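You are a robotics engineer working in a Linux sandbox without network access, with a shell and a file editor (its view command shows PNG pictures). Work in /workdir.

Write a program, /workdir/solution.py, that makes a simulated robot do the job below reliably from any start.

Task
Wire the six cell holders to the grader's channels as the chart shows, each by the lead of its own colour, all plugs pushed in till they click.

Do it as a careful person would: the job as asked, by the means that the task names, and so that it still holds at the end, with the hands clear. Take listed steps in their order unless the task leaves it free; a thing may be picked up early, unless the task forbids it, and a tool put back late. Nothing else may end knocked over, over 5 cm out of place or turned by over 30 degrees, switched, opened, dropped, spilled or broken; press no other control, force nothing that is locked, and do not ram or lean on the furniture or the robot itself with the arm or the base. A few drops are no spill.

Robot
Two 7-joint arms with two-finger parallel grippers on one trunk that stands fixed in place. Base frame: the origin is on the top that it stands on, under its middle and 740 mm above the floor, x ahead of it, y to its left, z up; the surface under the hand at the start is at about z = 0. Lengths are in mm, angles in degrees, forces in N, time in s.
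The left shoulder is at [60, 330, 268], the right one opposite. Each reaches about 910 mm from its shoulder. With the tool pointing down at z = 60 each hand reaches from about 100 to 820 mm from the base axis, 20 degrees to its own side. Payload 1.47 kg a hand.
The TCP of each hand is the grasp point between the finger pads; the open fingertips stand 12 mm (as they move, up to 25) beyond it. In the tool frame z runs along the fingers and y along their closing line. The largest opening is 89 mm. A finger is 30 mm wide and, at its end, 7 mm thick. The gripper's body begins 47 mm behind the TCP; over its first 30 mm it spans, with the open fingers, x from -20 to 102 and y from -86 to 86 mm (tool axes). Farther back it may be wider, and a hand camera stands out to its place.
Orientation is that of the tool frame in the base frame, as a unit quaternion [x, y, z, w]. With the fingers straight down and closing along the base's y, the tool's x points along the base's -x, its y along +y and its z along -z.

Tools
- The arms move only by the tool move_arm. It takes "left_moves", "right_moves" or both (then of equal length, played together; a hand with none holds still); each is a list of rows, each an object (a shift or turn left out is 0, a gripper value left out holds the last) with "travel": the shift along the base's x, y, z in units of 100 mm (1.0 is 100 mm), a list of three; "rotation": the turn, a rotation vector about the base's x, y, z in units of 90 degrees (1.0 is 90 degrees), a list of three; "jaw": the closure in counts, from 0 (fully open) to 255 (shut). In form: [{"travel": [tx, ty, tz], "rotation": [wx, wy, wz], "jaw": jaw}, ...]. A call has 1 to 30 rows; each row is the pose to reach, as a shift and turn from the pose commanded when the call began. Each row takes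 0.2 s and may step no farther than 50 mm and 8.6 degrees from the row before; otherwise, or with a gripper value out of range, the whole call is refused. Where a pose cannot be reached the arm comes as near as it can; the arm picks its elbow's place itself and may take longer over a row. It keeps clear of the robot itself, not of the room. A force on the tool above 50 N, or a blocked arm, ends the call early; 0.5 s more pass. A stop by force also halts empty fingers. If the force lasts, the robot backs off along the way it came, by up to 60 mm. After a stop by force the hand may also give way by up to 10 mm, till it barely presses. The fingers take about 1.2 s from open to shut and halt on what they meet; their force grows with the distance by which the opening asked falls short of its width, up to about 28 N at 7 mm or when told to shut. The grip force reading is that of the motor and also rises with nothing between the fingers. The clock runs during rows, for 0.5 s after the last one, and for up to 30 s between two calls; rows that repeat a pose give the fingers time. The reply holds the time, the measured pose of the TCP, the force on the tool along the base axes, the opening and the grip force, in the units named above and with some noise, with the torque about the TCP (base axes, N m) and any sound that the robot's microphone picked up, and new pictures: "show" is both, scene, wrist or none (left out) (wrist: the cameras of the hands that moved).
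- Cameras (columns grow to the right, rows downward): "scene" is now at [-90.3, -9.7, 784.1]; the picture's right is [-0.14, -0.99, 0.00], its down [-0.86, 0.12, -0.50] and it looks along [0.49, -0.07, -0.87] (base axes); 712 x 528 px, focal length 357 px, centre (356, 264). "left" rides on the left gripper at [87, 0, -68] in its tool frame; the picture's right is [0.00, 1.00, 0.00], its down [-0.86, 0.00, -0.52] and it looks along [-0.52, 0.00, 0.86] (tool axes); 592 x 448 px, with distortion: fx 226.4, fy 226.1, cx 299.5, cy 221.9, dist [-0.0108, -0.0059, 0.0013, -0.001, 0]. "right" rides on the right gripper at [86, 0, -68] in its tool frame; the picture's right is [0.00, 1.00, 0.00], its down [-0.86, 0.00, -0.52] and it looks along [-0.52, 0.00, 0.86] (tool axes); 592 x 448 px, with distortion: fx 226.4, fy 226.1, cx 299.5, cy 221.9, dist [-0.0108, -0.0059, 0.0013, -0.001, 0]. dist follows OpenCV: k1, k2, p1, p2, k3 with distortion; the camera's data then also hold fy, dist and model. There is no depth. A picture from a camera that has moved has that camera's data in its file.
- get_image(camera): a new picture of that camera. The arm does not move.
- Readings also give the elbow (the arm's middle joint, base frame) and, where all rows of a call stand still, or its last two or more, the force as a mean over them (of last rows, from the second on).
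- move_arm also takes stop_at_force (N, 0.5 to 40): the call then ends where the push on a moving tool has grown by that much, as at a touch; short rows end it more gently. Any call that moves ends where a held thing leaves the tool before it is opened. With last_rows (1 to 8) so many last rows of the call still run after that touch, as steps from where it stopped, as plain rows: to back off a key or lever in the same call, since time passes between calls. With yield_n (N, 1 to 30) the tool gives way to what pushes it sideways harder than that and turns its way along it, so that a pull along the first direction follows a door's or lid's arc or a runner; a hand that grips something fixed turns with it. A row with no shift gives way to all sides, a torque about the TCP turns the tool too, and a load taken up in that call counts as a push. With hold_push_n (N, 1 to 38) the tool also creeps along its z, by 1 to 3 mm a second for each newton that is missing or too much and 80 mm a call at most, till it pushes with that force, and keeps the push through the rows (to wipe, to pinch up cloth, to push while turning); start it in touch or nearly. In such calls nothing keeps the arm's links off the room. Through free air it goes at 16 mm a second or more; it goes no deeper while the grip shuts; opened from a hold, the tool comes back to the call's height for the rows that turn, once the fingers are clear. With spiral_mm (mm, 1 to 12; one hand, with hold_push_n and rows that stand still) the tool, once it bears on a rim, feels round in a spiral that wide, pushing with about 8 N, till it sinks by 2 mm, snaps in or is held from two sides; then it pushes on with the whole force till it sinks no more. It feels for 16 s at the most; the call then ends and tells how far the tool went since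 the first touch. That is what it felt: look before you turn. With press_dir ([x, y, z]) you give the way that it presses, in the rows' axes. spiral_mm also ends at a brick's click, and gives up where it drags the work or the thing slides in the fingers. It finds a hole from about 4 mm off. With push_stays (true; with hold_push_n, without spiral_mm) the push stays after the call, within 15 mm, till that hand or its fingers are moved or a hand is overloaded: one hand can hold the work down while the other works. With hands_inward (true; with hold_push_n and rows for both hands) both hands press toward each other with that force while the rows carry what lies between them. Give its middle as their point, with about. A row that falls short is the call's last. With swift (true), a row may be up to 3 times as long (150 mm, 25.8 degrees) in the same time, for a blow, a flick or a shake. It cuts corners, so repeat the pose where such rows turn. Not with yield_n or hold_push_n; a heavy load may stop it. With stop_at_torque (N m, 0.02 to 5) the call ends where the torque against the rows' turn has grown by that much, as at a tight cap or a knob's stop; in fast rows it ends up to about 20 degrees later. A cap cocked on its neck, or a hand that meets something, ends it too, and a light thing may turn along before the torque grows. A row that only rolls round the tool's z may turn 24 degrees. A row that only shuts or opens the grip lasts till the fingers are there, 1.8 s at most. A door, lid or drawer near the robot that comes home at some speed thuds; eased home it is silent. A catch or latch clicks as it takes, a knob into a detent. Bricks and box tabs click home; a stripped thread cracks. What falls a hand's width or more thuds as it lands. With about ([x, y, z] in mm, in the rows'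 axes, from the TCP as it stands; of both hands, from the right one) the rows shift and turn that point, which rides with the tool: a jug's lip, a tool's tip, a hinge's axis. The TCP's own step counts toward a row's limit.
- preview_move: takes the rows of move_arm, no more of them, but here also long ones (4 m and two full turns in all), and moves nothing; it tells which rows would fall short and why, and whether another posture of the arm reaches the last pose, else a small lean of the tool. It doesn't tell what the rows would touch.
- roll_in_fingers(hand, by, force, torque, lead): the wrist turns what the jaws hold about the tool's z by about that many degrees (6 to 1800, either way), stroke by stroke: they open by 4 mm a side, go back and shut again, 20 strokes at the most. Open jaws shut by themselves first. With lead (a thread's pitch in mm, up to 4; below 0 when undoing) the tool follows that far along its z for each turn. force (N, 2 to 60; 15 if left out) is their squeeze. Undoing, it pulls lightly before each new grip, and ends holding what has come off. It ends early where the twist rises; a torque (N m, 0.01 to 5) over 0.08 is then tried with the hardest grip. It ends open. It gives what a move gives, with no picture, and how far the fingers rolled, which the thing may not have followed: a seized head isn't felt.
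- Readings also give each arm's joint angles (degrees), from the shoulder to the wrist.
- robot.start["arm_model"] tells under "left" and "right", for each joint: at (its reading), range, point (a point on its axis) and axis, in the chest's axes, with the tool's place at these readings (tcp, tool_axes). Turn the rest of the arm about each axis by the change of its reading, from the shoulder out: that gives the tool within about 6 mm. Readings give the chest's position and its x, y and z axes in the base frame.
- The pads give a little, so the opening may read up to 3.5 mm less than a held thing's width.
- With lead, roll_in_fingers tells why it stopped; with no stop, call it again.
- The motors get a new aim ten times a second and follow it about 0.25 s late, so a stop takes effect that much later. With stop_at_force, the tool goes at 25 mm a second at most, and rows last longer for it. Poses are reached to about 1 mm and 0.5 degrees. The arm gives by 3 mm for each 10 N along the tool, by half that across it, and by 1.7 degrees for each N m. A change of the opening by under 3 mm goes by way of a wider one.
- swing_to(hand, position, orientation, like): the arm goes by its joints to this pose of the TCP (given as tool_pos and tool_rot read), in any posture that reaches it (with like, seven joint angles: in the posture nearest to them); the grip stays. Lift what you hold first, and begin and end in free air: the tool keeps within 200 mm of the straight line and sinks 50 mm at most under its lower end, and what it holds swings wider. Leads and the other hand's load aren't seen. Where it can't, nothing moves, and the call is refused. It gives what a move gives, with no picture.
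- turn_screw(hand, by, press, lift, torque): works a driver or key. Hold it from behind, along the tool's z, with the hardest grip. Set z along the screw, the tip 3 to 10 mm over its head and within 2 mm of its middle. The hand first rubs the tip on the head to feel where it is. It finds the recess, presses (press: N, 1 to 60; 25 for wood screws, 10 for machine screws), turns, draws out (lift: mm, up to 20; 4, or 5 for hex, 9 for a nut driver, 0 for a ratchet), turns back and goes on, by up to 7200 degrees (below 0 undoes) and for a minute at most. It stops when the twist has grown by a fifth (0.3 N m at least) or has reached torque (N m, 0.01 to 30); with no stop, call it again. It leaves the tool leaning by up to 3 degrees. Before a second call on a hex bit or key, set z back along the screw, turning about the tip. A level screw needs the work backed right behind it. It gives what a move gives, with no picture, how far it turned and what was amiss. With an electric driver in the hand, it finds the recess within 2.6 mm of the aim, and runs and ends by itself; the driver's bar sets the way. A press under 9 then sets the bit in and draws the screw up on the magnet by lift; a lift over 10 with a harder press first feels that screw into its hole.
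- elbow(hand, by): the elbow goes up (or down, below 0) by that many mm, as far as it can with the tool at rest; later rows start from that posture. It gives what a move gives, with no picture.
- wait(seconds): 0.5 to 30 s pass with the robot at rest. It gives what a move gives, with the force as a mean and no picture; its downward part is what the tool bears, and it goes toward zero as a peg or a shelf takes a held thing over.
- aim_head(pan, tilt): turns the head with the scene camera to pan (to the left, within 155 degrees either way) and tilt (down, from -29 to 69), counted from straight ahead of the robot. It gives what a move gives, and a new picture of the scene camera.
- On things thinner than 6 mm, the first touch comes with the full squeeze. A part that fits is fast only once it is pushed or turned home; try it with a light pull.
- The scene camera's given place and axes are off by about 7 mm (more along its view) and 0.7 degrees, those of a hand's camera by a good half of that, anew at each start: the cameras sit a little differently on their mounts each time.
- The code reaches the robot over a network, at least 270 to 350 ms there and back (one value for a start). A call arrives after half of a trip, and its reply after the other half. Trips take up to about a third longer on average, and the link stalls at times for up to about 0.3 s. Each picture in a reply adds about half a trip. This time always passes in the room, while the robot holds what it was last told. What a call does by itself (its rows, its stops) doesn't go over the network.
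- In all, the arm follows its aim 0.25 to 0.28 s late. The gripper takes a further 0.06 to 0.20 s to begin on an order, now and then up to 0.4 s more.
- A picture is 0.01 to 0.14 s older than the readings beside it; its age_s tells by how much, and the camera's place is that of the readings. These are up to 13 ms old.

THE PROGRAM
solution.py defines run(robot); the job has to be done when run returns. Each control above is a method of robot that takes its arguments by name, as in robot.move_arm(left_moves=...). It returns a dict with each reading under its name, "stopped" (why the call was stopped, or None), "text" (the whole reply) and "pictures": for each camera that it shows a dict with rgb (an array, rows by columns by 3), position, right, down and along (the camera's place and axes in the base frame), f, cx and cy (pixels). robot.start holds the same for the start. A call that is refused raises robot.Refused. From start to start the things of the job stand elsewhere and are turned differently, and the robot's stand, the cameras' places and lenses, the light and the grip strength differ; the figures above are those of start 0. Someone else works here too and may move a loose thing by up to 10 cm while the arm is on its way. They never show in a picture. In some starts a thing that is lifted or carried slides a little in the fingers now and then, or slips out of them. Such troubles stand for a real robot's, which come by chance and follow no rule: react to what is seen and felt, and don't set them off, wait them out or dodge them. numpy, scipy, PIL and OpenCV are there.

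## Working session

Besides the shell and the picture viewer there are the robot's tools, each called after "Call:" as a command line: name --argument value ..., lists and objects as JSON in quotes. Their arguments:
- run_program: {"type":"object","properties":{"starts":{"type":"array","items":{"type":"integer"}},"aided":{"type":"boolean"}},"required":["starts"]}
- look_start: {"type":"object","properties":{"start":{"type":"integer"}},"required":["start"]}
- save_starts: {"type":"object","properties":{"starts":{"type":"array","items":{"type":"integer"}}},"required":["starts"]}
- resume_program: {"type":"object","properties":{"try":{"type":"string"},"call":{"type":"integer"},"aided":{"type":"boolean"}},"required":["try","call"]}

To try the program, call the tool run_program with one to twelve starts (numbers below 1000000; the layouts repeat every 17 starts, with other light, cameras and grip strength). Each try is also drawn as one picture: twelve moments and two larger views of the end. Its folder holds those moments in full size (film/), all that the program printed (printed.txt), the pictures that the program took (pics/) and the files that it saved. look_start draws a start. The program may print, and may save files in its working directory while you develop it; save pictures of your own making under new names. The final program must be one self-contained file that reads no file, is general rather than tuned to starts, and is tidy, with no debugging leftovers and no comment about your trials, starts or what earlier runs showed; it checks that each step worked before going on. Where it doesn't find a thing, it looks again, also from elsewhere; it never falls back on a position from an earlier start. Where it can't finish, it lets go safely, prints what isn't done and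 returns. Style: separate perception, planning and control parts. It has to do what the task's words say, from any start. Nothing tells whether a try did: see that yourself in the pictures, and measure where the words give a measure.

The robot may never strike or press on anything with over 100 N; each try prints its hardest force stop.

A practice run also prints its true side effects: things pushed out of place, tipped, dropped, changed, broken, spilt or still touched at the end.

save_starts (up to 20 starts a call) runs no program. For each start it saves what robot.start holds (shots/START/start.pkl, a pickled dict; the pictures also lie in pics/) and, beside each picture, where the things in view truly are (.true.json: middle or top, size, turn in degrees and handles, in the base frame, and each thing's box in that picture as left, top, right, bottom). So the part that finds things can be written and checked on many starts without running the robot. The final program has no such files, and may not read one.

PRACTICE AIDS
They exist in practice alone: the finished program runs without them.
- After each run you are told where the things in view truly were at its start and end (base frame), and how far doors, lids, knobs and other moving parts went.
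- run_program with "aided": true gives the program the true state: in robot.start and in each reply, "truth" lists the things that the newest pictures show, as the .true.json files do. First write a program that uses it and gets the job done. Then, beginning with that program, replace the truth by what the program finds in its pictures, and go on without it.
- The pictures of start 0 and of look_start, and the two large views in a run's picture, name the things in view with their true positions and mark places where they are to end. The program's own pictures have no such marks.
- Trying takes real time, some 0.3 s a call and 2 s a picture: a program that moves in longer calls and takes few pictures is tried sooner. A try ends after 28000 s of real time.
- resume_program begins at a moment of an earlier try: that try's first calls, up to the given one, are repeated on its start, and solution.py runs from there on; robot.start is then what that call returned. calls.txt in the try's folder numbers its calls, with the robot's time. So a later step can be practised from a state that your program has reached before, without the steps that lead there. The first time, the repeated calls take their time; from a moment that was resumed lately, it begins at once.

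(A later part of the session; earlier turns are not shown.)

```bash
cd /workdir && cat src/b_perception.py
```

```text
# ======================================================================================
# Perception
# ======================================================================================


def ramp(values, low, high):
    return np.clip((values - low) / (high - low), 0.0, 1.0)


def plane_grid(origin, across, down, size, step):
    """Rows by columns of points on a plane."""
    columns, rows = np.meshgrid(np.arange(0, size[0] + step / 2, step),
                                np.arange(0, size[1] + step / 2, step))
    return origin + columns[..., None] * np.asarray(across) + rows[..., None] * np.asarray(down)


class View:
    """A picture with its camera, and what each pixel's colour tells."""

    def __init__(self, picture, mount=None, solids=()):
        """mount corrects the camera's place (mm) and turn (degrees); solids hide the bench."""
        self.picture = picture
        self.rgb = picture["rgb"]
        self.solids = solids
        given = np.array([picture["right"], picture["down"], picture["along"]], float).T
        self.frame = Frame(np.array(picture["position"], float),
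                           Rotation.from_matrix(given).as_matrix())
        if mount is not None:
            twist = Rotation.from_rotvec(mount[3:], degrees=True).as_matrix()
            self.frame = self.frame.carrying(Frame(mount[:3], twist))
        self.focal = np.array([picture["f"], picture.get("fy", picture["f"])])
        self.centre = np.array([picture["cx"], picture["cy"]])
        self.distortion = np.array(picture.get("dist", np.zeros(5)), float)

    def project(self, points):
        """Pixels of points; those far outside the field of view land well off the picture."""
        local = self.frame.to_local(points)
        flat = local[..., :2] / np.maximum(local[..., 2:], 1.0)
        x, y = flat[..., 0], flat[..., 1]
        squared = np.minimum(x * x + y * y, 3.0)
        k1, k2, p1, p2, k3 = self.distortion
        gain = 1 + squared * (k1 + squared * (k2 + squared * k3))
        xc, yc = np.clip(x, -2, 2), np.clip(y, -2, 2)
        bent = np.stack([x * gain + 2 * p1 * xc * yc + p2 * (squared + 2 * xc * xc),
                         y * gain + p1 * (squared + 2 * yc * yc) + 2 * p2 * xc * yc], -1)
        return bent * self.focal + self.centre

    def pixels_per_mm(self, point):
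        return self.focal[0] / max(self.frame.to_local(point)[2], 1.0)

    def sample(self, image, points):
        """The image's values at the points, 0 off the picture."""
        points = np.asarray(points, float)
        pixels = np.clip(self.project(points).reshape(-1, 2), -9, 9999).astype(np.float32)
        count, width = len(pixels), 1024
        pixels = np.pad(pixels, ((0, -count % width), (0, 0))).reshape(-1, width, 2)
        values = cv2.remap(image, pixels, None, cv2.INTER_LINEAR)
        return values.reshape((-1,) + image.shape[2:])[:count].reshape(
            points.shape[:-1] + image.shape[2:])

    @cached_property
    def open(self):
        """1 where no known solid stands in the way."""
        mask = np.ones(self.rgb.shape[:2], np.uint8)
        for solid in self.solids:
            points = edge_points(solid)
            points = points[self.frame.to_local(points)[:, 2] > 5]
            if len(points) > 2:
                pixels = np.clip(self.project(points), -5000, 5000).round().astype(np.int32)
                cv2.fillConvexPoly(mask, cv2.convexHull(pixels), 0)
        return cv2.erode(mask, np.ones((3, 3))).astype(np.float32)

    @cached_property
    def brightness(self):
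        return self.rgb.max(2).astype(np.float32)

    @cached_property
    def relative(self):
        """The picture as a multiple of the bench top's colour."""
        bench = plane_grid([440, 380, 0], [0, -1, 0], [-1, 0, 0], (800, 320), 5)
        rgb = self.rgb.astype(np.float32)
        seen = self.sample(rgb, bench)[self.sample(self.open, bench) > 0.99]
        if len(seen) < 100:
            seen = rgb[self.open > 0]
        return rgb / np.maximum(np.median(seen, 0), 1).astype(np.float32)

    @cached_property
    def colours(self):
        """For each lead colour, how much of each pixel it fills (0 to 1)."""
        relative = self.relative
        level = relative.mean(2)
        tints = np.array([TINTS[name] for name in COLOURS[:-1]], np.float32)
        hues = tints - tints.mean(1, keepdims=True)
        lengths = np.linalg.norm(hues, axis=1)
        along = (relative - level[..., None]) @ (hues / lengths[:, None]).T
        nearest = along.argmax(2)
        maps = {}
        for i, name in enumerate(COLOURS[:-1]):
            amount = along[..., i] / lengths[i]
            purity = amount * (tints[i].mean() + 0.1) / (level + 0.1)
            maps[name] = np.minimum(ramp(purity, 0.32, 0.72), ramp(amount, 0.12, 0.40)) * (nearest == i)
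        whiteness = relative / np.float32(TINTS["white"])
        grey = ramp(whiteness.min(2) / (whiteness.max(2) + 0.01), 0.83, 0.91)
        fringes = cv2.dilate(np.maximum(maps["blue"], maps["purple"]), np.ones((5, 5)))
        shaded = grey * ramp(whiteness.min(2), 0.40, 0.50) * (1 - ramp(fringes, 0.1, 0.4))
        maps["white"] = np.maximum(ramp(whiteness.min(2), 0.55, 0.80), shaded)
        return {name: image.astype(np.float32) for name, image in maps.items()}

    @cached_property
    def any_colour(self):
        return np.max(list(self.colours.values()), 0)

    @cached_property
    def dark(self):
        """How much of each pixel is black plastic."""
        return (ramp(self.relative.max(2), 0.78, 0.45) * (1 - self.any_colour)).astype(np.float32)


def fine_peak(score, peak):
    """A peak's column and row to a fraction of a step."""
    padded = np.pad(score, 1, mode="reflect")
    row, column = peak[0] + 1, peak[1] + 1
    return np.array(peak[::-1]) + [
        (a - c) / min(2 * (a - 2 * b + c), -1e-9)
        for a, b, c in (padded[row, column - 1:column + 2], padded[row - 1:row + 2, column])]


def edge_points(solid, steps=5):
    """Points on the lines between all corners of a convex solid."""
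    first, second = np.triu_indices(len(solid), 1)
    shares = np.linspace(0, 1, steps)[:, None, None]
    return (solid[first] * (1 - shares) + solid[second] * shares).reshape(-1, 3)


# ---- the rail and the chart ----------------------------------------------------------


def find_rail(view):
    """The rail by the coloured patches that its holders' lids and fronts make, or None."""
    step, patch, patch_middle = 4.0, (15, 35), 33.0
    shifts = np.round(-SOCKET_Y[list(HOLDERS)] / step).astype(int)
    best = (0.0,)
    for heading in np.arange(-40, 41, 2.0):
        around = level_frame([500, 0, SOCKET_HEIGHT + 21], heading)
        grid = around.to_base(plane_grid([300, 700, 0], [0, -1, 0], [-1, 0, 0], (1400, 600), step))
        lids = np.array([cv2.blur(view.sample(view.colours[name], grid), patch)
                         for name in COLOURS])
        slots = np.array([np.roll(lids, -shift, 2) for shift in shifts])
        score = (slots.max(0) + 0.05).prod(0) * (slots.max(1) + 0.05).prod(0)
        row, column = np.unravel_index(score.argmax(), score.shape)
        if score[row, column] > best[0]:
            best = (score[row, column], heading, grid[row, column], slots[:, :, row, column])
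    if len(best) == 1:
        return None
    _, heading, middle, fills = best
    slots, names = linear_sum_assignment(-fills)
    if np.sort(fills[slots, names])[0] < 0.3:
        return None
    origin = np.r_[(middle - patch_middle * direction(heading))[:2], SOCKET_HEIGHT]
    return Rail(level_frame(origin, heading),
                {HOLDERS[slot]: COLOURS[name] for slot, name in zip(slots, names)})


def read_chart(view, rail):
    """The colours of the chart's rows from the top down, or None."""
    step, swatch = 2.0, (21, 9)
    down = -turn("y", CHART_LEAN) @ UP
    top = CHART_FOOT - 300 * down + [0, 200, 0]
    grid = rail.frame.to_base(plane_grid(top, [0, -1, 0], down, (400, 330), step))
    places = {}
    for name in COLOURS[:-1]:
        fill = cv2.blur(view.sample(view.colours[name], grid), swatch)
        fill = cv2.GaussianBlur(fill, (0, 0), 2)
        if fill.max() < 0.6:
            return None
        places[name] = np.array(np.unravel_index(fill.argmax(), fill.shape), float)
    order = sorted(places, key=lambda name: places[name][0])
    spots = np.array([places[name] for name in order])
    gaps = np.diff(spots[:, 0])
    rows = np.r_[0, np.cumsum(np.round(gaps / np.median(gaps)))].astype(int)
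    slope, start = np.polyfit(rows, spots, 1)
    if len(set(rows)) < 5 or rows[-1] > 5 or np.abs(spots - start - np.outer(rows, slope)).max() > 4:
        return None
    if rows[-1] == 5:
        white_row = min(set(range(6)) - set(rows))
    else:
        grey = view.sample(view.brightness, grid)
        white_row = max((-1, 5), key=lambda row: empty_box_match(grey, start + row * slope))
    return [name for _, name in sorted(zip(np.r_[rows, white_row], order + ["white"]))]


def empty_box_match(grey, middle):
    """How well an outlined, blank swatch shows near a place of the flattened chart."""
    box = np.ones((19, 35), np.float32)
    cv2.rectangle(box, (3, 2), (31, 16), 0, 1)
    patch = cv2.getRectSubPix(grey, (43, 25), (float(middle[1]), float(middle[0])))
    return cv2.matchTemplate(patch, cv2.GaussianBlur(box, (0, 0), 1), cv2.TM_CCOEFF_NORMED).max()


# ---- sockets, and the hand cameras' true places ---------------------------------------


def snap_rail(view, rail):
    """Shift and turn a roughly known rail onto the dark discs of the grader's sockets."""
    discs = np.c_[np.zeros(6), SOCKET_Y[list(CHANNELS)], np.zeros(6)][:, None]
    inside, outside = discs + ring(0, 7.0, 8), discs + ring(0, 13.0, 8)
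    shifts = np.array(list(product(np.arange(-30, 31, 2.0), np.arange(-26, 27, 2.0), [0.0])))
    best = (0.0, None)
    for twist in np.arange(-4, 4.1, 1.0):
        frame = level_frame(rail.frame.origin, rail.frame.heading + twist)
        dark, light = (view.sample(view.brightness, frame.to_base(part + shifts[:, None, None]))
                       for part in (inside, outside))
        score = (light.min(2) / (dark.max(2) + light.min(2) + 1) - 0.5).clip(0).mean(1)
        if score.max() > best[0]:
            best = (score.max(), Frame(frame.to_base(shifts[score.argmax()]), frame.axes))
    return Rail(best[1], rail.holder_colours) if best[0] > 0.08 else None


def sight_socket(view, rail, index, reach):
    """The pixel of a socket's middle, looked for within reach of where it should be, or None."""
    step = 0.25
    radius = 10.0 if index in CHANNELS else 3.3
    half = round((radius + 3) / step)
    span = half + round(reach / step)
    socket = rail.socket(index)
    grid = socket.to_base(plane_grid([0, span * step, span * step], [0, -1, 0], [0, 0, -1],
                                     (2 * span * step,) * 2, step))
    rim = socket.to_base(ring(0, radius + 4))
    if view.sample(view.open, rim).min() < 0.99 or view.pixels_per_mm(socket.origin) * radius < 2.2:
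        return None
    axis = np.arange(-half, half + 1) * step
    disc = ramp(np.hypot(*np.meshgrid(axis, axis)), radius - step, radius + step)
    disc = cv2.GaussianBlur(disc.astype(np.float32), (0, 0), 0.5 / step)
    score = cv2.matchTemplate(view.sample(view.brightness, grid), disc, cv2.TM_CCOEFF_NORMED)
    row, column = np.unravel_index(score.argmax(), score.shape)
    if score.max() < 0.85 or min(row, column) == 0 or max(row, column) == len(score) - 1:
        return None
    offset = (fine_peak(score, (row, column)) + half - span) * step
    return view.project(socket.to_base([0, -offset[0], -offset[1]]))


def calibrate(shots, rail):
    """Fit the rail and the hand cameras' mounts to the sockets that the shots show.

    shots holds (side, picture, solids). Returns the rail, the mounts by side and the number of
    sightings by side that agree with the fit.
    """
    sides = sorted({side for side, _, _ in shots})
    count = len(SOCKET_Y)
    rough = rail.frame

    def unpack(values):
        frame = level_frame(rough.origin + values[:3], rough.heading + values[3])
        offsets = values[4:4 + 3 * count].reshape(count, 3)
        return (Rail(frame, rail.holder_colours, offsets),
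                dict(zip(sides, values[4 + 3 * count:].reshape(-1, 6))))

    spread = np.r_[50, 50, 20, 10, np.full(3 * count, 0.5), [6, 6, 6, 1, 1, 1] * len(sides)]
    values = np.zeros(len(spread))
    for reach in (11.0, 5.0, 2.5):
        fitted, mounts = unpack(values)
        sightings = []
        for side, picture, solids in shots:
            view = View(picture, mounts[side], solids)
            seen = {i: sight_socket(view, fitted, i, reach)
                    for i in (CHANNELS if reach > 5 else range(count))}
            seen = {i: pixel for i, pixel in seen.items() if pixel is not None}
            if seen:
                sightings.append((side, picture, list(seen), np.array(list(seen.values()))))
        if not sightings:
            return rail, mounts, dict.fromkeys(sides, 0)

        def misses(trial):
            fitted, mounts = unpack(trial)
            places = np.array([fitted.socket(i).origin for i in range(count)])
            return [View(picture, mounts[side]).project(places[seen]) - pixels
                    for side, picture, seen, pixels in sightings]

        values = least_squares(
            lambda trial: np.r_[np.concatenate(misses(trial)).ravel() / 0.25, trial / spread],
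            values, loss="soft_l1", x_scale=spread, max_nfev=40).x
    agreeing = dict.fromkeys(sides, 0)
    for (side, *_), miss in zip(sightings, misses(values)):
        agreeing[side] += int((np.linalg.norm(miss, axis=1) < 0.8).sum())
    return *unpack(values), agreeing
```

```bash
cd /workdir && cat src/c_plugs.py
```

```text
# ---- plugs ---------------------------------------------------------------------------

# Edges that cross a held plug's picture: a point of each in the plug's frame, and the way along
# the plug in which the picture gets brighter there.
HELD_EDGES_FROM_BEHIND = ((14.7, 4.2, 6.0, 1), (14.7, 0.7, 6.0, 1), (-12.8, 1.0, 4.4, 1),
                          (-22.5, 0.7, 1.9, -1), (-11.7, 4.8, -6.0, -1))
HELD_EDGES_FROM_AHEAD = ((-13.0, 4.8, 6.0, -1), (-12.8, 0.7, 6.0, 1), (-23.0, 0.7, 2.9, -1),
                         (13.3, 4.5, -6.0, 1))


@dataclass
class Plug:
    """A plug as it was seen; body and boot tell how clearly those parts show (-1 to 1)."""

    colour: str
    frame: Frame
    body: float = 1.0
    boot: float = 1.0

    @property
    def clear(self):
        return self.body > 0.3 and self.boot > -0.35 and self.body + 0.6 * self.boot > 0.5


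class PlugMatcher:
    """Compares a piece of a picture with how a plug of one colour would look there."""

    WEIGHTS = np.float32([1, 1, 2, 1])  # of the top, the sides, the boot and the tail

    def __init__(self, view, colour, middle, shifts):
        self.view, self.scale = view, view.pixels_per_mm(middle)
        centre = view.project(middle)
        around = view.project(middle + corners((-34, -34, -20), (34, 34, 30)))
        half = np.minimum(np.abs(around - centre).max(0), 50 * self.scale).clip(2, 120)
        self.corner, self.size = np.floor(centre - half).astype(int), np.ceil(2 * half).astype(int) + 2
        offsets = np.clip(view.project(middle + shifts) - centre, -100, 100)
        self.margin = int(np.abs(offsets).max()) + 2
        self.offsets = np.float32(offsets + self.margin)
        own, dark = self._cut(view.colours[colour]), self._cut(view.dark)
        other = self._cut(view.any_colour) - own
        gains = [2 * own + other - 1, own - 0.4 * (1 - own - other - dark), 2 * dark + other - 1, own]
        self.gains = np.dstack(gains) * self._cut(view.open)[..., None]

    def _cut(self, image):
        shift = np.float32(np.c_[np.eye(2), self.margin - self.corner])
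        return cv2.warpAffine(image, shift, tuple(map(int, self.size + 2 * self.margin)))

    def _silhouette(self, points):
        pixels = (np.clip(self.view.project(points) - self.corner, -999, 999) + 0.5) * 4 - 0.5
        mask = np.zeros(self.size[::-1] * 4, np.uint8)
        cv2.fillConvexPoly(mask, cv2.convexHull((pixels * 16).round().astype(np.int32)), 255, shift=4)
        return cv2.resize(mask, tuple(map(int, self.size)), interpolation=cv2.INTER_AREA) / np.float32(255)

    def parts(self, frame):
        """The pixels that each part of a plug at this frame would fill."""
        top, body, boot, tail = (self._silhouette(frame.to_base(part))
                                 for part in (PLUG_TOP, PLUG_BODY, PLUG_BOOT, PLUG_TAIL))
        if frame.to_local(self.view.frame.origin)[0] > -BODY_HALF[0]:
            boot = boot * (1 - body)
        else:
            top, body = top * (1 - boot), body * (1 - boot)
        return np.dstack([top, np.maximum(body - top, 0), boot, tail * (1 - np.maximum(body, boot))])

    def scores(self, frame):
        """For each shift of a plug from this frame, the area that it explains in square mm."""
        scores = cv2.matchTemplate(self.gains, self.parts(frame) * self.WEIGHTS, cv2.TM_CCORR)
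        return cv2.remap(scores, self.offsets, None, cv2.INTER_CUBIC) / self.scale ** 2

    def clearness(self, frame):
        """The summed gain and the area of each part."""
        parts, inner = self.parts(frame), np.s_[self.margin:-self.margin]
        return (self.gains[inner, inner] * parts).sum((0, 1)), parts.sum((0, 1))


def fit_plug(views, colour, place, bench_z, reach):
    """The plug that best explains the views, within reach of a place.

    It is taken to lie flat unless the views tell otherwise; one view cannot tell its height.
    """
    headings, dips, lift = np.arange(0, 360, 15), np.array([0, 20, 40, 60]), 0.0
    for step, lifts in ((1.25, np.arange(0, 36, 2.0)), (0.35, np.arange(-3, 3.1, 0.5))):
        across = np.arange(-round(reach / step), round(reach / step) + 1) * step
        shifts = np.array([[[x, y, z] for x in across for y in across]
                           for z in (lifts if len(views) > 1 else [0.0])])
        middle = np.r_[place[:2], bench_z + resting_height(dips.mean()) + lift]
        matchers = [PlugMatcher(view, colour, middle, shifts) for view in views]
        raised = lift + shifts[..., 2]
        fits = []
        for heading, dip in product(headings, dips):
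            frame = dipped_frame(np.r_[place[:2], bench_z + resting_height(dip) + lift], heading, dip)
            scores = (np.mean([matcher.scores(frame) for matcher in matchers], 0)
                      - 1.0 * abs(dip) - np.maximum(3 * raised, -30 * raised))
            shift = shifts.reshape(-1, 3)[scores.argmax()]
            fits.append((scores.max(), Frame(frame.origin + shift, frame.axes), lift + shift[2]))
        _, frame, lift = max(fits, key=lambda fit: fit[0])
        place, reach = frame.origin, 3.0
        headings, dips = frame.heading + np.arange(-12, 13, 3), frame.dip + np.arange(-15, 16, 5)
    gains, areas = np.sum([matcher.clearness(frame) for matcher in matchers], 0)
    return Plug(colour, frame, float(gains[0] / (areas[0] + 1)), float(gains[2] / (areas[2] + 1)))


def find_plugs(view, rail, colours):
    """The loose plugs of these colours that show clearly in front of the rail."""
    step, far = 1.5, rail.frame.origin[0] + 5
    grid = plane_grid([far, 600, rail.bench_z + 10], [0, -1, 0], [-1, 0, 0], (1250, far - 60), step)
    plugs = []
    for colour in colours:
        filled = view.sample(view.colours[colour] * view.open, grid)
        fullness = cv2.GaussianBlur(filled, (0, 0), 4.0 / step) * (cv2.blur(filled, (41, 41)) < 0.4)
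        for _ in range(7):
            cell = np.unravel_index(fullness.argmax(), fullness.shape)
            if fullness[cell] < 0.48:
                break
            plug = fit_plug([view], colour, grid[cell], rail.bench_z, 12)
            fullness[np.linalg.norm(grid - grid[cell], axis=2) < 10] = 0
            if plug.clear:
                local = np.abs(plug.frame.to_local(grid))
                fullness[(local[..., 0] < 22) & (local[..., 1] < 10)] = 0
                plugs.append(plug)
    return best_pairs(plugs)


def best_pairs(plugs):
    """At most the two clearest plugs of each colour, none of them twice."""
    kept = []
    for plug in sorted(plugs, key=lambda plug: -plug.body - plug.boot):
        mates = [other for other in kept if other.colour == plug.colour]
        if len(mates) < 2 and not any(
                np.all(np.abs(mate.frame.to_local(plug.frame.origin)[:2]) < (24, 9))
                for mate in mates):
            kept.append(plug)
    return kept


def find_held_plug(view, expected):
    """By how much the plug between the fingers has risen and tipped nose down there, or None.

    The fingers shade the plug, so it is found by its edges and not by its colour.
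    """
    from_behind = expected.to_local(view.frame.origin)[0] < 0
    edges = np.array(HELD_EDGES_FROM_BEHIND if from_behind else HELD_EDGES_FROM_AHEAD)
    probes = np.array([[[[x + step * bright, y * flank, z] for step in (0.9, -0.9)]
                        for flank in (1, -1)] for x, y, z, bright in edges])
    rises, tips = np.arange(-10, 8.1, 0.25), np.arange(-45, 45.1, 1.0)
    tipped = np.array([probes @ turn("y", tip).T for tip in tips])
    points = expected.to_base(tipped[:, None] + np.outer(rises, UP)[:, None, None, None])
    shades = view.sample(view.rgb.astype(np.float32), points)
    contrast = (shades[..., 0, :] - shades[..., 1, :]).mean(-2).max(-1).clip(0)
    score = np.sqrt(contrast + 6).sum(-1) - 0.2 * np.abs(rises) - 0.06 * np.abs(tips)[:, None]
    tip, rise = np.unravel_index(score.argmax(), score.shape)
    log("edges", contrast[tip, rise].round())
    if np.sort(contrast[tip, rise])[-3] < 15:
        return None
    return rises[rise], tips[tip]


def socket_gap(view, rail, index, colour):
    """How far the plug in a socket stands out from its home, or None if none shows there.

    It is told by the two ends of the black boot, seen from straight above.
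    """
    home = rail.seated_plug(index)
    gaps, sways = np.arange(-3, 10.1, 0.25), np.arange(-4, 4.1, 0.5)
    shifts = np.array([[[-gap, sway, 0] for sway in sways] for gap in gaps])[:, :, None]

    def shade(image, x, z):
        points = np.array([[x, y, z] for y in (-0.8, 0, 0.8)])
        return view.sample(image, home.to_base(shifts + points)).mean(2)

    score = sum(np.sqrt((shade(view.brightness, x + way, z) - shade(view.brightness, x - way, z)).clip(0))
                for x, z, way in ((-BODY_HALF[0], 5.0, 1.3), (BOOT_END, 2.0, -1.3)))
    best = np.unravel_index(score.argmax(), score.shape)
    body = np.mean([shade(view.colours[colour], x, 6.5)[best] for x in range(-10, 11, 2)])
    boot = np.mean([shade(view.dark, x, 4.0)[best] for x in (-21, -19, -17)])
    log("gap", int(index), gaps[best[0]], sways[best[1]], body, boot, score.max())
    return gaps[best[0]] if min(body, boot) > 0.5 else None


# ---- cables --------------------------------------------------------------------------

TRACE_STEP = 4.0


@dataclass
class Spot:
    """A piece of cable; its x points along the cable to the plug, which is so far away."""

    colour: str
    frame: Frame
    along: float
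    clutter: float


def seen_at(view, points, height):
    """Where points appear to be if they are taken to lie at this height."""
    rays = points - view.frame.origin
    return view.frame.origin + rays * (height - view.frame.origin[2]) / rays[..., 2:]


def trace_cable(view, colour, plug_frame, bench_z, length):
    """Points along a plug's cable from its boot on, a step apart, taken to lie on the bench."""
    own = view.colours[colour] * view.open
    gain = own + 0.3 * np.maximum(view.any_colour - own, 1 - view.open) - 0.35
    boot, start = seen_at(view, plug_frame.to_base([[BOOT_END + 4, 0, 0], [BOOT_END, 0, 0]]),
                          bench_z + CABLE_RADIUS)
    paths, headings = start[None, None], np.arctan2(*(start - boot)[1::-1])[None]
    scores = peaks = np.zeros(1)
    bends = np.radians([0, 5, -5, 12, -12, 24, -24])
    best = (0.0, paths[0])
    for _ in range(int(length / TRACE_STEP)):
        parents = np.repeat(np.arange(len(paths)), len(bends))
        headings = np.add.outer(headings, bends).ravel()
        steps = TRACE_STEP * np.c_[np.cos(headings), np.sin(headings), 0 * headings]
        ends = paths[parents, -1] + steps
        scores = (np.add.outer(scores, -1.2 * bends ** 2).ravel()
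                  + view.sample(gain, [ends, ends - steps / 2]).mean(0))
        peaks = np.maximum(peaks[parents], scores)
        order = np.argsort(-scores)
        order = order[scores[order] > peaks[order] - 2.0]
        if not len(order):
            break
        cells = np.c_[ends[:, :2] / 1.5, headings / 0.15].round()[order]
        kept = order[np.sort(np.unique(cells, axis=0, return_index=True)[1])[:250]]
        paths = np.concatenate([paths[parents[kept]], ends[kept, None]], 1)
        headings, scores, peaks = headings[kept], scores[kept], peaks[kept]
        if scores[0] > best[0]:
            best = (scores[0], paths[0])
    return best[1]


def other_colours(view, *colours):
    return np.max([view.colours[name] for name in COLOURS if name not in colours], 0) * view.open


def share_filled(view, image, frame, along, sideways, height=0.0):
    """For each distance along a frame, the share of the points across it that the image fills."""
    points = np.array([[[x, y, height] for y in sideways] for x in along])
    return (view.sample(image, frame.to_base(points)) > 0.5).mean(1)


def clutter_at(view, colour, frame):
    """How much else lies where fingers would come down astride a cable; a crossing is about 1."""
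    astride, beside = range(-19, 20), np.r_[-19:-6, 7:20]
    own = view.colours[colour]
    return sum(share_filled(view, image, frame, range(-20, 21), sideways).sum() / 3.5
               for image, sideways in ((view.any_colour - own, astride), (own, beside),
                                       (1 - view.open, astride)))


def cable_spots(view, colour, trace):
    """The pieces of a traced cable that show plainly."""
    for i in range(9, len(trace) - 3, 2):
        frame = level_frame(trace[i], heading_of(trace[i - 3] - trace[i + 3]))
        if share_filled(view, view.colours[colour], frame, range(-8, 9), [0]).mean() > 0.5:
            yield Spot(colour, frame, i * TRACE_STEP - BOOT_END, clutter_at(view, colour, frame))


def find_cable_again(view, spot):
    """The clearest piece of the same cable near a spot in a view from above, or None."""
    piece = np.array(list(product(range(-12, 13, 2), (-1.0, 0, 1.0), [0])))
    own = view.colours[spot.colour] * view.open
    found = []
    for shift in range(-20, 21, 10):
        ways = np.array(list(product(np.arange(-24, 24.1, 0.75), range(-42, 43, 6))))
        frames = [spot.frame.carrying(level_frame([shift, offset, 0], twist)) for offset, twist in ways]
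        fills = view.sample(own, [frame.to_base(piece) for frame in frames]).mean(1)
        best = (fills - 0.008 * np.abs(ways[:, 0])).argmax()
        if fills[best] > 0.7:
            found.append(Spot(spot.colour, frames[best], spot.along - shift,
                              clutter_at(view, spot.colour, frames[best])))
    log("cable again", [(round(other.clutter, 2), spot.frame.to_local(other.frame.origin)[:2]) for other in found])
    return min(found, default=None,
               key=lambda other: other.clutter + 0.004 * abs(other.along - spot.along))


def cable_beside(view, plug):
    """Whether a cable lies where the fingers come down beside a plug."""
    own = np.zeros(view.rgb.shape[:2], np.uint8)
    for part in (PLUG_ROOM, corners((-45, -5, -5), (26, 5, 4))):
        pixels = view.project(plug.frame.to_base(part)).round().astype(np.int32)
        cv2.fillConvexPoly(own, cv2.convexHull(pixels), 1)
    image = view.any_colour * view.open * (1 - own)
    return any(share_filled(view, image, plug.frame, range(-25, 12), np.arange(9, 23) * sign, -4.5)
               .sum() > 0.6 for sign in (1, -1))


def cable_on_top(view, plug, trace):
    """Whether another lead lies over the plug or its tail, so that it would be lifted along.

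    The pin looks white, so beside it a white cable has to show on both sides.
    """
    foreign = other_colours(view, plug.colour)
    coloured = other_colours(view, plug.colour, "white")
    nose = range(14, 35)
    lengths = [share_filled(view, coloured, plug.frame, range(-24, 14), (-2, 0, 2), 5.5).sum(),
               share_filled(view, foreign, plug.frame, range(-24, 6), (-2, 0, 2), 5.5).sum(),
               share_filled(view, coloured, plug.frame, nose, (-1, 0, 1), 2.0).sum(),
               min(share_filled(view, foreign, plug.frame, nose, [y], 2.0).sum() for y in (-6, 6))]
    tail = np.concatenate([np.linspace(*ends, 4, endpoint=False)
                           for ends in zip(trace[:5], np.r_[trace[1:6], trace[-1:]])])
    lengths.append((view.sample(foreign, tail) > 0.5).sum())
    log("on top", plug.colour, np.array(lengths))
    return max(lengths) > 1.5


def crowding(view, frames, tail, but=None):
    """For plugs at these frames, the share of the room that they, their tails and the fingers
    need which is taken up. What is out of sight counts a little."""
    zone = plane_grid([45, 33, -4], [0, -1, 0], [-1, 0, 0], (66, 45 + tail), 3.0).reshape(-1, 3)
    taken = cv2.blur(other_colours(view, but) - 0.06 * view.open, (3, 3))
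    return 0.06 + view.sample(taken, [frame.to_base(zone) for frame in frames]).mean(1)
```

```bash
cd /workdir && cat src/d_planning.py
```

```text
# ======================================================================================
# Planning
# ======================================================================================

SIDES = {"left": 1, "right": -1}
CAMERA_IN_TOOL = np.array([87.0, 0.0, -68.0])
WRIST_IN_TOOL = np.array([0.0, 0.0, -240.0])
REACH = 700.0  # of the wrist from the shoulder
NEAREST = 205.0  # of the TCP to the axis of its arm's foot
WRIST_TURN = (16.0, 318.0)  # of the hand from the line of its arm, outward
CRUISE_HEIGHT = 130.0
CARRY_HEIGHT = 100.0
PEEL_HEIGHT = 300.0
HANG_HEIGHT = 610.0  # at which a lead hangs clear from the plug in the fingers
HOVER = 50.0
ROLLS = (0, 7, -7, 12, -12, 16, -16, 19, -19, 22, -22, 25, -25, 28, -28, 32, -32)
WIDE_OPENING, NARROW_OPENING = 28.0, 20.0
GRIP_BEHIND_MIDDLE = 6.5
STAGING_DISTANCE = 100.0
DEEPEST_HOLD = 27.0  # of the plug's axis beyond the TCP


def tool_pose(position, yaw=0.0, pitch=0.0, roll=0.0):
    """With all angles 0 the fingers point down and the camera looks ahead."""
    lean = Rotation.from_euler("ZYX", [yaw, -pitch, roll], degrees=True).as_matrix()
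    return Frame(np.asarray(position, float), lean @ FINGERS_DOWN)


def viewpoint(camera, yaw=0.0, pitch=0.0):
    """The tool pose that puts the hand's camera at a place."""
    axes = tool_pose(camera, yaw, pitch).axes
    return Frame(np.asarray(camera, float) - axes @ CAMERA_IN_TOOL, axes)


def moved(pose, shift):
    return Frame(pose.origin + shift, pose.axes)


def at_height(pose, height):
    return Frame(np.r_[pose.origin[:2], height], pose.axes)


def parking_pose(side):
    return tool_pose([290, 470 * SIDES[side], 320], 60 * SIDES[side])


def ready_pose(side):
    return tool_pose([290, 150 * SIDES[side], 280], 20 * SIDES[side])


def calibration_poses(rail, side):
    """Views of the sockets from several sides; the first allows for a roughly known rail."""
    sign = SIDES[side]
    views = (((-190, 0, 165), 0, 10), ((-135, 40, 110), 0, 0), ((-180, 65, 85), 5, 28),
             ((-110, -75, 150), 55, 0), ((-120, 40, 165), 25, -14), ((-130, 170, 110), 30, 5))
    return [viewpoint(rail.frame.to_base(np.multiply(camera, [1, sign, 1])),
                      rail.frame.heading + sign * yaw, pitch) for camera, yaw, pitch in views]


def overview_pose(rail, side, y):
    y = SIDES[side] * np.clip(SIDES[side] * y, -150, 240)
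    return viewpoint([rail.frame.origin[0] - 205, y, 330], pitch=-7)


def inspection_pose(rail, indices):
    """The camera straight above the boots of these sockets' plugs."""
    camera = rail.frame.to_base([-30, SOCKET_Y[indices].mean(), 145])
    return viewpoint(camera, rail.frame.heading + 180, -12)


def pose_for(plug_frame, hold):
    """The tool pose that brings a plug, held so in the tool frame, to a frame."""
    axes = plug_frame.axes @ hold.axes.T
    return Frame(plug_frame.origin - axes @ hold.origin, axes)


def square_axes(backward):
    """The axes of a plug that lies square in the fingers, in the tool frame."""
    return FINGERS_DOWN @ turn("z", 180 * backward)


def squared(hold):
    return Frame(hold.origin, square_axes(hold.axes[0, 0] > 0))


@cache
def hand_points(opening):
    return np.concatenate([edge_points(part, 7) for part in hand_parts(opening) + [CAMERA_HOUSING]])


@dataclass(frozen=True)
class Arm:
    """Where an arm can hold its hand."""

    side: str
    shoulder: Frame

    def azimuth(self, pose):
        return heading_of(pose.origin - self.shoulder.origin)

    def radius(self, pose):
        return np.linalg.norm((pose.origin - self.shoulder.origin)[:2])

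    def angles(self, pose):
        """Yaw, pitch and roll; the yaw is counted the way that this arm's wrist can turn."""
        yaw, tilt, roll = Rotation.from_matrix(pose.axes @ FINGERS_DOWN).as_euler("ZYX", degrees=True)
        middle = self.azimuth(pose) + 150.0 * SIDES[self.side]
        return np.array([middle + wrapped(yaw - middle), -tilt, roll])

    def stretch(self, pose):
        return np.linalg.norm(pose.to_base(WRIST_IN_TOOL) - self.shoulder.origin)

    def wrist_turn(self, pose):
        return SIDES[self.side] * (self.angles(pose)[0] - self.azimuth(pose))

    def reaches(self, pose, spare=0.0):
        return (self.radius(pose) > NEAREST + spare and self.stretch(pose) < REACH - spare
                and WRIST_TURN[0] < self.wrist_turn(pose) < WRIST_TURN[1])

    def reaching(self, point, yaw):
        """A pose at a point, as near to upright with this yaw as the arm allows; or None."""
        sign, azimuth = SIDES[self.side], heading_of(point - self.shoulder.origin)
        wrist_turn = np.clip(sign * (yaw - azimuth), WRIST_TURN[0] + 20, WRIST_TURN[1] - 20)
        upright = tool_pose(point, azimuth + sign * wrist_turn)
        for tilt in range(0, 46, 5):
            lean = Rotation.from_rotvec(tilt * direction(azimuth - 90), degrees=True)
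            pose = Frame(upright.origin, lean.as_matrix() @ upright.axes)
            if self.stretch(pose) < REACH - 40:
                return pose if self.radius(pose) > NEAREST else None
        return None

    def posture(self, pose):
        """Rough joint angles that hold a pose with the elbow up and a little outward."""
        inward = -SIDES[self.side] * self.azimuth(pose)
        return [inward + 25.0, -30.0, -25.0, 130.0, -10.0, 80.0, self.wrist_turn(pose) - 180.0]


@dataclass
class Grasp:
    arm: Arm
    pose: Frame
    hold: Frame
    opening: float
    cost: float


@dataclass
class Pick:
    """Take a plug to a socket; unless direct, only to where it can be gripped for that."""

    target: Plug
    grasp: Grasp
    socket: int
    direct: bool
    cost: float


@dataclass
class Draw:
    """Take a lead by its cable, draw its end out from where it lies and lay it in the open."""

    target: Spot
    grasp: Grasp
    cost: float


@dataclass
class Sockets:
    """The sockets of one lead."""

    open: list
    filled: list


@dataclass
class Obstacles:
    seated: list
    loose: list


class Planner:
    """Chooses grasps and places that the arms can reach without touching anything else."""

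    def __init__(self, rail, arms):
        self.rail, self.arms = rail, arms

    def distance(self, point):
        """How far a point lies in front of the sockets."""
        return -self.rail.frame.to_local(point)[0]

    def clearance(self, pose, opening, plugs):
        """The least distance from the hand to the fixed things and to plugs at these frames."""
        points = pose.to_base(hand_points(round(opening)))
        boxes = [(self.rail.frame, *box) for box in RAIL_BOXES]
        boxes += [(arm.shoulder, *ARM_FOOT) for arm in self.arms]
        boxes += [(frame, (BOOT_END, -6.5, -6.5), (PIN_TIP - 4, 6.5, 6.5)) for frame in plugs
                  if np.linalg.norm(frame.origin - pose.origin) < 110]
        return min(np.linalg.norm(np.maximum(np.maximum(low - local, local - high), 0), axis=1).min()
                   for frame, low, high in boxes for local in [frame.to_local(points)])

    def has_room(self, grasp, obstacles):
        apart = min(arm.radius(grasp.pose) for arm in self.arms)
        return grasp.arm.reaches(grasp.pose) and apart > 0.7 * NEAREST and all(
            self.clearance(moved(grasp.pose, rise * UP), grasp.opening,
                           obstacles.seated + obstacles.loose) > 1.5 for rise in (0, 15, 30))

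    # ---- plugs ----

    def grasp_at(self, arm, frame, backward, roll, opening, tip_gap):
        """The fingers astride the plug's body, their tips so far above the bench."""
        rolled = frame.axes @ turn("x", roll)
        raised = BODY_HALF[2] * (np.cos(np.radians(roll)) + abs(np.sin(np.radians(roll))) - 1)
        frame = Frame(frame.origin + 0.8 * raised * UP, rolled)
        pose = Frame(frame.to_base([-GRIP_BEHIND_MIDDLE, 0, 0]), rolled @ square_axes(backward).T)
        lowest = pose.to_base(hand_points(round(opening)))[:, 2].min()
        pose = moved(pose, rolled[:, 2] * (self.rail.bench_z + tip_gap - lowest) / rolled[2, 2])
        return Grasp(arm, pose, pose.holding(frame), opening, 3 * abs(roll) + 5 * backward)

    def plug_grasp(self, arm, frame, backward, obstacles, beside):
        """The most upright grasp that has room, or None. The tips keep above a cable beside."""
        ways = [(0, WIDE_OPENING)] * (not beside) + [(roll, NARROW_OPENING) for roll in ROLLS]
        for roll, opening in ways:
            tip_gap = 0.0 if abs(roll) > 10 else 4.4 if beside else 1.8
            grasp = self.grasp_at(arm, frame, backward, roll, opening, tip_gap)
            if not (roll or arm.reaches(grasp.pose)):
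                return None
            if self.has_room(grasp, obstacles):
                return grasp
        return None

    def awkwardness(self, arm, pose):
        """A cost for being stretched out or near the foot of either arm."""
        apart = min(arm.radius(pose) for arm in self.arms)
        return 0.3 * max(arm.stretch(pose) - 600, 0) + 0.6 * max(NEAREST + 40 - apart, 0)

    def picks(self, plug, sockets, obstacles, beside=False, arms=None):
        """The ways to bring a plug to one of these sockets; both arms reach the channels."""
        for arm, backward in product(arms or self.arms, (False, True)):
            grasp = self.plug_grasp(arm, plug.frame, backward, obstacles, beside)
            for socket in sockets if grasp else ():
                pose = pose_for(self.rail.seated_plug(socket), grasp.hold)
                swing = abs(arm.angles(pose)[0] - arm.angles(grasp.pose)[0])
                direct = arm.reaches(pose)
                cost = (grasp.cost + 15 * beside + 100 * (not direct) + 30 * (socket in HOLDERS)
                        + self.awkwardness(arm, pose) + self.awkwardness(arm, grasp.pose))
                if swing < 200 or len(sockets) > 1:
                    yield Pick(plug, grasp, socket, direct, cost)

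    def goes_straight(self, frame, sockets, obstacles):
        """Whether a plug at this frame could be gripped well for one of these sockets."""
        return any(pick.direct and pick.grasp.opening == WIDE_OPENING
                   for pick in self.picks(Plug("", frame, 1, 1, 1), sockets, obstacles))

    def staging_frame(self, socket):
        return moved(self.rail.socket(socket), -STAGING_DISTANCE * self.rail.frame.axes[:, 0])

    def staging_pose(self, socket, hold):
        return at_height(pose_for(self.staging_frame(socket), squared(hold)), CARRY_HEIGHT)

    def insertion_pose(self, socket, hold, obstacles):
        """The tool's pose with the plug home, or None if the plug sits too badly for that.

        A slightly tipped plug straightens itself in the socket; only the rest is made up for.
        """
        level = squared(hold).axes
        tip = Rotation.from_matrix(level.T @ hold.axes).as_rotvec(degrees=True)[1]
        axes = level @ turn("y", tip - np.clip(tip, -6, 4))
        straightened = Frame(hold.to_base([PIN_TIP, 0, 0]) - PIN_TIP * axes[:, 0], axes)
        pose = pose_for(self.rail.seated_plug(socket), straightened)
        fits = abs(tip) < 25 and hold.origin[2] < DEEPEST_HOLD
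        return pose if fits and self.clearance(pose, 13, obstacles.seated) > 0.5 else None

    def pressing_grasp(self, socket):
        """A grasp of the plug that sits in a socket."""
        grasps = []
        for arm, backward in product(self.arms, (False, True)):
            axes = square_axes(backward)
            hold = Frame(axes @ [GRIP_BEHIND_MIDDLE + 1, 0, -20], axes)
            pose = pose_for(self.rail.seated_plug(socket), hold)
            cost = arm.stretch(pose) + 10 * backward + 1000 * (not arm.reaches(pose))
            grasps.append(Grasp(arm, pose, hold, WIDE_OPENING, cost))
        return min(grasps, key=lambda grasp: grasp.cost)

    # ---- cables ----

    def cable_grasp(self, arm, frame, along, backward):
        """The fingers astride a cable; the hold tells where its plug lies once it is laid out."""
        pose = Frame(np.r_[frame.origin[:2], self.rail.bench_z + fingertip_depth(14)],
                     frame.axes @ square_axes(backward).T)
        plug = Frame(frame.to_base([0.9 * along, 0, BODY_HALF[2] - CABLE_RADIUS]), frame.axes)
        return Grasp(arm, pose, pose.holding(plug), WIDE_OPENING,
                     5 * backward + self.awkwardness(arm, pose))

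    def draw(self, spots, along, obstacles):
        """The best way to take a cable at one of the spots, about so far from its plug."""
        draws = [Draw(spot, grasp, grasp.cost + 500 * spot.clutter + 0.6 * abs(spot.along - along))
                 for spot, arm, backward in product(spots, self.arms, (False, True))
                 for grasp in [self.cable_grasp(arm, spot.frame, spot.along, backward)]]
        return next((draw for draw in sorted(draws, key=lambda draw: draw.cost)
                     if self.has_room(draw.grasp, obstacles)), None)

    def resting_pose(self, arm, hold, near, sockets, obstacles, crowding):
        """The tool pose that lays a held plug on a free place of the bench, not far from where
        it is now, from where it can go straight to one of its sockets; None if there is none."""
        frames = [self.rail.frame.carrying(level_frame([-distance, y, BODY_HALF[2] - SOCKET_HEIGHT], heading))
                  for distance, y, heading in product(range(90, 311, 20), range(-480, 481, 20),
                                                      range(0, 360, 45))]
        origins = np.array([frame.origin for frame in frames])
        hands = np.array([pose_for(frame, hold).origin for frame in frames])
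        costs = np.linalg.norm((hands - near.origin)[:, :2], axis=1) + 6000 * crowding(frames)
        for index in sockets.filled:
            span = np.linalg.norm(origins - self.rail.socket(index).origin, axis=1)
            costs += 4 * np.maximum(span - 0.8 * CABLE_LENGTH, 0)
        for index in np.argsort(costs)[:500]:
            pose = pose_for(frames[index], hold)
            if (arm.reaches(pose, spare=20) and self.awkwardness(arm, pose) < 25
                    and abs(arm.angles(pose)[0] - arm.angles(near)[0]) < 150
                    and self.clearance(pose, WIDE_OPENING, obstacles.seated + obstacles.loose) > 8
                    and self.goes_straight(frames[index], sockets.open, obstacles)):
                return pose
        return None

    # ---- whole leads ----

    def hanging_pose(self, arm, pose):
        """Where a plug that was gripped at this pose is held for its lead to hang clear."""
        x, y, _ = pose.origin
        return arm.reaching(np.array([max(x, 290), y, HANG_HEIGHT]), arm.angles(pose)[0])

    def laying_way(self, arm, hold, socket, last_socket, obstacles, crowding):
        """The way on which a hanging lead is laid out toward a socket, so that its lower plug
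        comes to lie in the open; None if there is none."""
        staging = self.staging_pose(socket, hold)
        yaw = arm.angles(staging)[0]
        start = self.rail.socket(socket).to_base([-80, 0, BODY_HALF[2] - SOCKET_HEIGHT])
        ways = np.array(list(product(range(260, 441, 20), range(90, 271, 3))))
        frames = [level_frame(start + span * direction(heading), heading)
                  for span, heading in ways + [0, self.rail.frame.heading]]
        outward = np.sign(SOCKET_Y[last_socket] - SOCKET_Y[socket])
        costs = (6000 * crowding(frames) + 0.8 * (440 - ways[:, 0])
                 + 0.4 * np.abs(180 - 85 * outward - ways[:, 1]))
        for index in np.argsort(costs):
            frame = frames[index]
            poses = [self.dangling(arm, hold, frame.to_base([ahead, 0, height]), yaw)
                     for ahead, height in ((40, HANG_HEIGHT), (40, HANG_HEIGHT - 90),
                                           (-90, HANG_HEIGHT - 190))]
            if (all(poses) and frame.origin[0] > 150
                    and self.goes_straight(frame, [last_socket], obstacles)):
                log("landing", frame.origin, frame.heading, ways[index], costs[index])
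                return poses + [staging]
        return None

    def dangling(self, arm, hold, point, yaw):
        """The tool pose at which the cable of a held plug hangs down from a point."""
        pose = arm.reaching(point, yaw)
        return pose and arm.reaching(2 * point - at_height(
            pose.carrying(Frame(hold.to_base([-50, 0, 0]), hold.axes)), point[2]).origin, yaw)

    def folding_way(self, arm, hold, pose, first_socket, socket):
        """The way on which a lead's second plug goes before its socket: up, so that the cable
        comes off the bench, and along the rail past the socket, so that the slack stays there."""
        staging = self.staging_pose(socket, hold)
        yaw = arm.angles(staging)[0]
        anchor = self.rail.socket(first_socket)
        outward = np.sign(SOCKET_Y[socket] - SOCKET_Y[first_socket])
        if VARIANT == 0:
            return [staging]
        peak = arm.reaching(np.r_[(0.6 * pose.origin + 0.4 * anchor.origin)[:2], PEEL_HEIGHT],
                            (arm.angles(pose)[0] + yaw) / 2)
        turns = (arm.reaching(anchor.to_base([-30, outward * span, CARRY_HEIGHT - 20]), yaw)
                 for span in range(440, 240, -20))
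        farthest = next(filter(None, turns), None)
        if VARIANT == 2:
            middle = (anchor.origin + self.rail.socket(socket).origin) / 2 - [20, 0, 0]
            return list(filter(None, [peak, arm.reaching(middle + 400 * UP, yaw), arm.reaching(middle + 100 * UP, yaw), staging]))
        if farthest and np.linalg.norm(farthest.origin - pose.origin) < 150:
            peak = None
        return list(filter(None, [peak, farthest, staging]))
```

```bash
cd /workdir && cat src/e_control.py
```

```text
# ======================================================================================
# Control
# ======================================================================================

SAFE_PULL = 3.5  # well under what draws a plug from its socket


class Setback(Exception):
    """A step did not work; the job goes on from a new look at the bench."""


class Snag(Setback):
    """A cable holds back what the hand carries."""


class GiveUp(Exception):
    """The job cannot go on."""


class Rig:
    """The robot, its newest readings and the sounds that have not been dealt with yet."""

    def __init__(self, robot):
        self.robot = robot
        self.readings = dict(robot.start)
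        self.sounds = []

    def call(self, control, **arguments):
        reply = getattr(self.robot, control)(**arguments)
        self.readings.update(reply)
        if reply.get("heard"):
            self.sounds.append(str(reply["heard"]))
        return reply

    def heard(self, sound):
        """Whether this sound has come since it was last asked for."""
        others = [text.replace(sound, "") for text in self.sounds]
        came, self.sounds = others != self.sounds, [text for text in others if text]
        return came

    def arm(self, side):
        start = self.robot.start
        chest = Frame(np.array(start["chest position"]), np.array(start["chest axes"]).T)
        return Arm(side, chest.carrying(level_frame(start["arm_model"][side]["point"][0], 0)))


class Hand:
    """One arm with its gripper and camera. Moves are reckoned from the measured pose."""

    def __init__(self, rig, side):
        self.rig, self.side = rig, side
        self.arm = rig.arm(side)
        self.mount = np.zeros(6)

    def reading(self, name):
        return self.rig.readings[f"{self.side}_{name}"]

    @property
    def pose(self):
        return Frame(np.array(self.reading("tool_pos"), float),
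                     Rotation.from_quat(self.reading("tool_rot")).as_matrix())

    @property
    def opening(self):
        return float(self.reading("width"))

    def solids(self):
        return [self.pose.to_base(part) for part in hand_parts(self.opening)]

    def send(self, rows, **options):
        return self.rig.call("move_arm", **{f"{self.side}_moves": rows}, **options)

    def row(self, start, pose, opening):
        twist = Rotation.from_matrix(pose.axes @ start.axes.T).as_rotvec(degrees=True)
        row = {"travel": ((pose.origin - start.origin) / 100).tolist(),
               "rotation": (twist / 90).tolist()}
        if opening is not None:
            row["jaw"] = jaw_counts(opening)
        return row

    def steps(self, poses, stride):
        """Poses along straight lines through the given ones, each within a row of the last."""
        states = [np.r_[pose.origin, self.arm.angles(pose)] for pose in (self.pose, *poses)]
        for start, end in zip(states, states[1:]):
            change = end - start
            count = int(max(np.linalg.norm(change[:3]) / stride, np.abs(change[3:]).sum() / 7.0)) + 1
            for state in np.linspace(start, end, count + 1)[1:]:
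                yield tool_pose(state[:3], *state[3:])

    def miss(self, pose):
        """The distance to a pose, counting a degree as three millimetres."""
        twist = Rotation.from_matrix(pose.axes @ self.pose.axes.T).magnitude()
        return max(np.linalg.norm(pose.origin - self.pose.origin), 3 * np.degrees(twist))

    def move(self, *poses, opening=None, stride=45.0, show="none", **options):
        """Go through the poses, till something stops the arm; returns the last reply."""
        steps = list(self.steps(poses, stride)) + [poses[-1]] * (show != "none")
        for batch in np.array_split(np.arange(len(steps)), len(steps) // 24 + 1):
            start = self.pose
            reply = self.send([self.row(start, steps[i], opening) for i in batch],
                              show=show if batch[-1] == len(steps) - 1 else "none", **options)
            if reply["stopped"] or self.miss(steps[batch[-1]]) > 4.5:
                break
        return reply

    def settle(self, pose, tolerance):
        """Correct what the last move left over; tells whether the pose was reached."""
        for _ in range(2):
            if np.linalg.norm(pose.origin - self.pose.origin) < tolerance:
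                break
            self.move(pose, stride=15.0)
        return self.miss(pose) < 3.5

    def way_to(self, pose, height):
        """The corners of a way to a pose that keeps at least at this height on its way across."""
        rise = [at_height(self.pose, height)] if self.pose.origin[2] < height - 5 else []
        over = [at_height(pose, height)] if pose.origin[2] < height - 5 else []
        return [*rise, *over, pose]

    def rise(self, height):
        """Go up; where the robot itself is in the way, slant toward the open middle."""
        middle = np.array([330.0, 100.0 * SIDES[self.side], 0.0])
        for slant in (0.0, 0.2, 0.4):
            if self.pose.origin[2] < height - 20:
                self.move(at_height(moved(self.pose, slant * (middle - self.pose.origin)), height),
                          stride=30)

    def travel(self, pose, height=CRUISE_HEIGHT, **options):
        """Go to a pose with empty fingers, which change their opening only once they are up."""
        for attempt in range(2):
            self.rise(height)
            if attempt:
                self.move(ready_pose(self.side))
                self.straighten(tolerance=15)
            reply = self.move(*self.way_to(pose, height), **options)
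            if self.miss(pose) < 8:
                return reply
        raise Setback(f"the {self.side} arm cannot get there")

    def straighten(self, tolerance=55):
        """High above the bench, bring the arm back to its usual posture if it has left that."""
        like = self.arm.posture(self.pose)
        if self.pose.origin[2] > 230 and np.abs(np.subtract(self.reading("joint angles"), like)).max() > tolerance:
            log("straighten", np.array(self.reading("joint angles")), np.array(like))
            with suppress(self.rig.robot.Refused):
                self.rig.call("swing_to", hand=self.side, position=self.reading("tool_pos"),
                              orientation=self.reading("tool_rot"), like=like)
            log("straightened", np.array(self.reading("joint angles")))

    def carry(self, pose):
        """Move slowly and stop where a cable pulls; tells whether the pose was reached."""
        for _ in range(4):
            reply = self.move(pose, stride=25, stop_at_force=SAFE_PULL)
            if (reply["stopped"] or np.linalg.norm(self.reading("force")) > 2.5) and self.pull() > 2:
                return False
            if self.miss(pose) < 5:
                return True
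        return False

    def pull(self):
        self.send([{}] * 4)
        log("pull", self.reading("mean force"))
        return np.linalg.norm(self.reading("mean force"))

    def picture_from(self, pose, **options):
        return self.travel(pose, show="wrist", **options)["pictures"].get(self.side) or self.picture()

    def picture(self):
        return self.send([{}], show="wrist")["pictures"][self.side]

    def set_fingers(self, opening):
        self.send([{"jaw": jaw_counts(opening)}])

    def push(self, way, force, spiral):
        """Press along a way with a force, feeling for a hole in a spiral that wide."""
        self.send([{}] * 15, hold_push_n=force, press_dir=way.tolist(), spiral_mm=spiral)


def jaw_counts(opening):
    return int(round(255 * (1 - opening / FULL_OPENING)))
```

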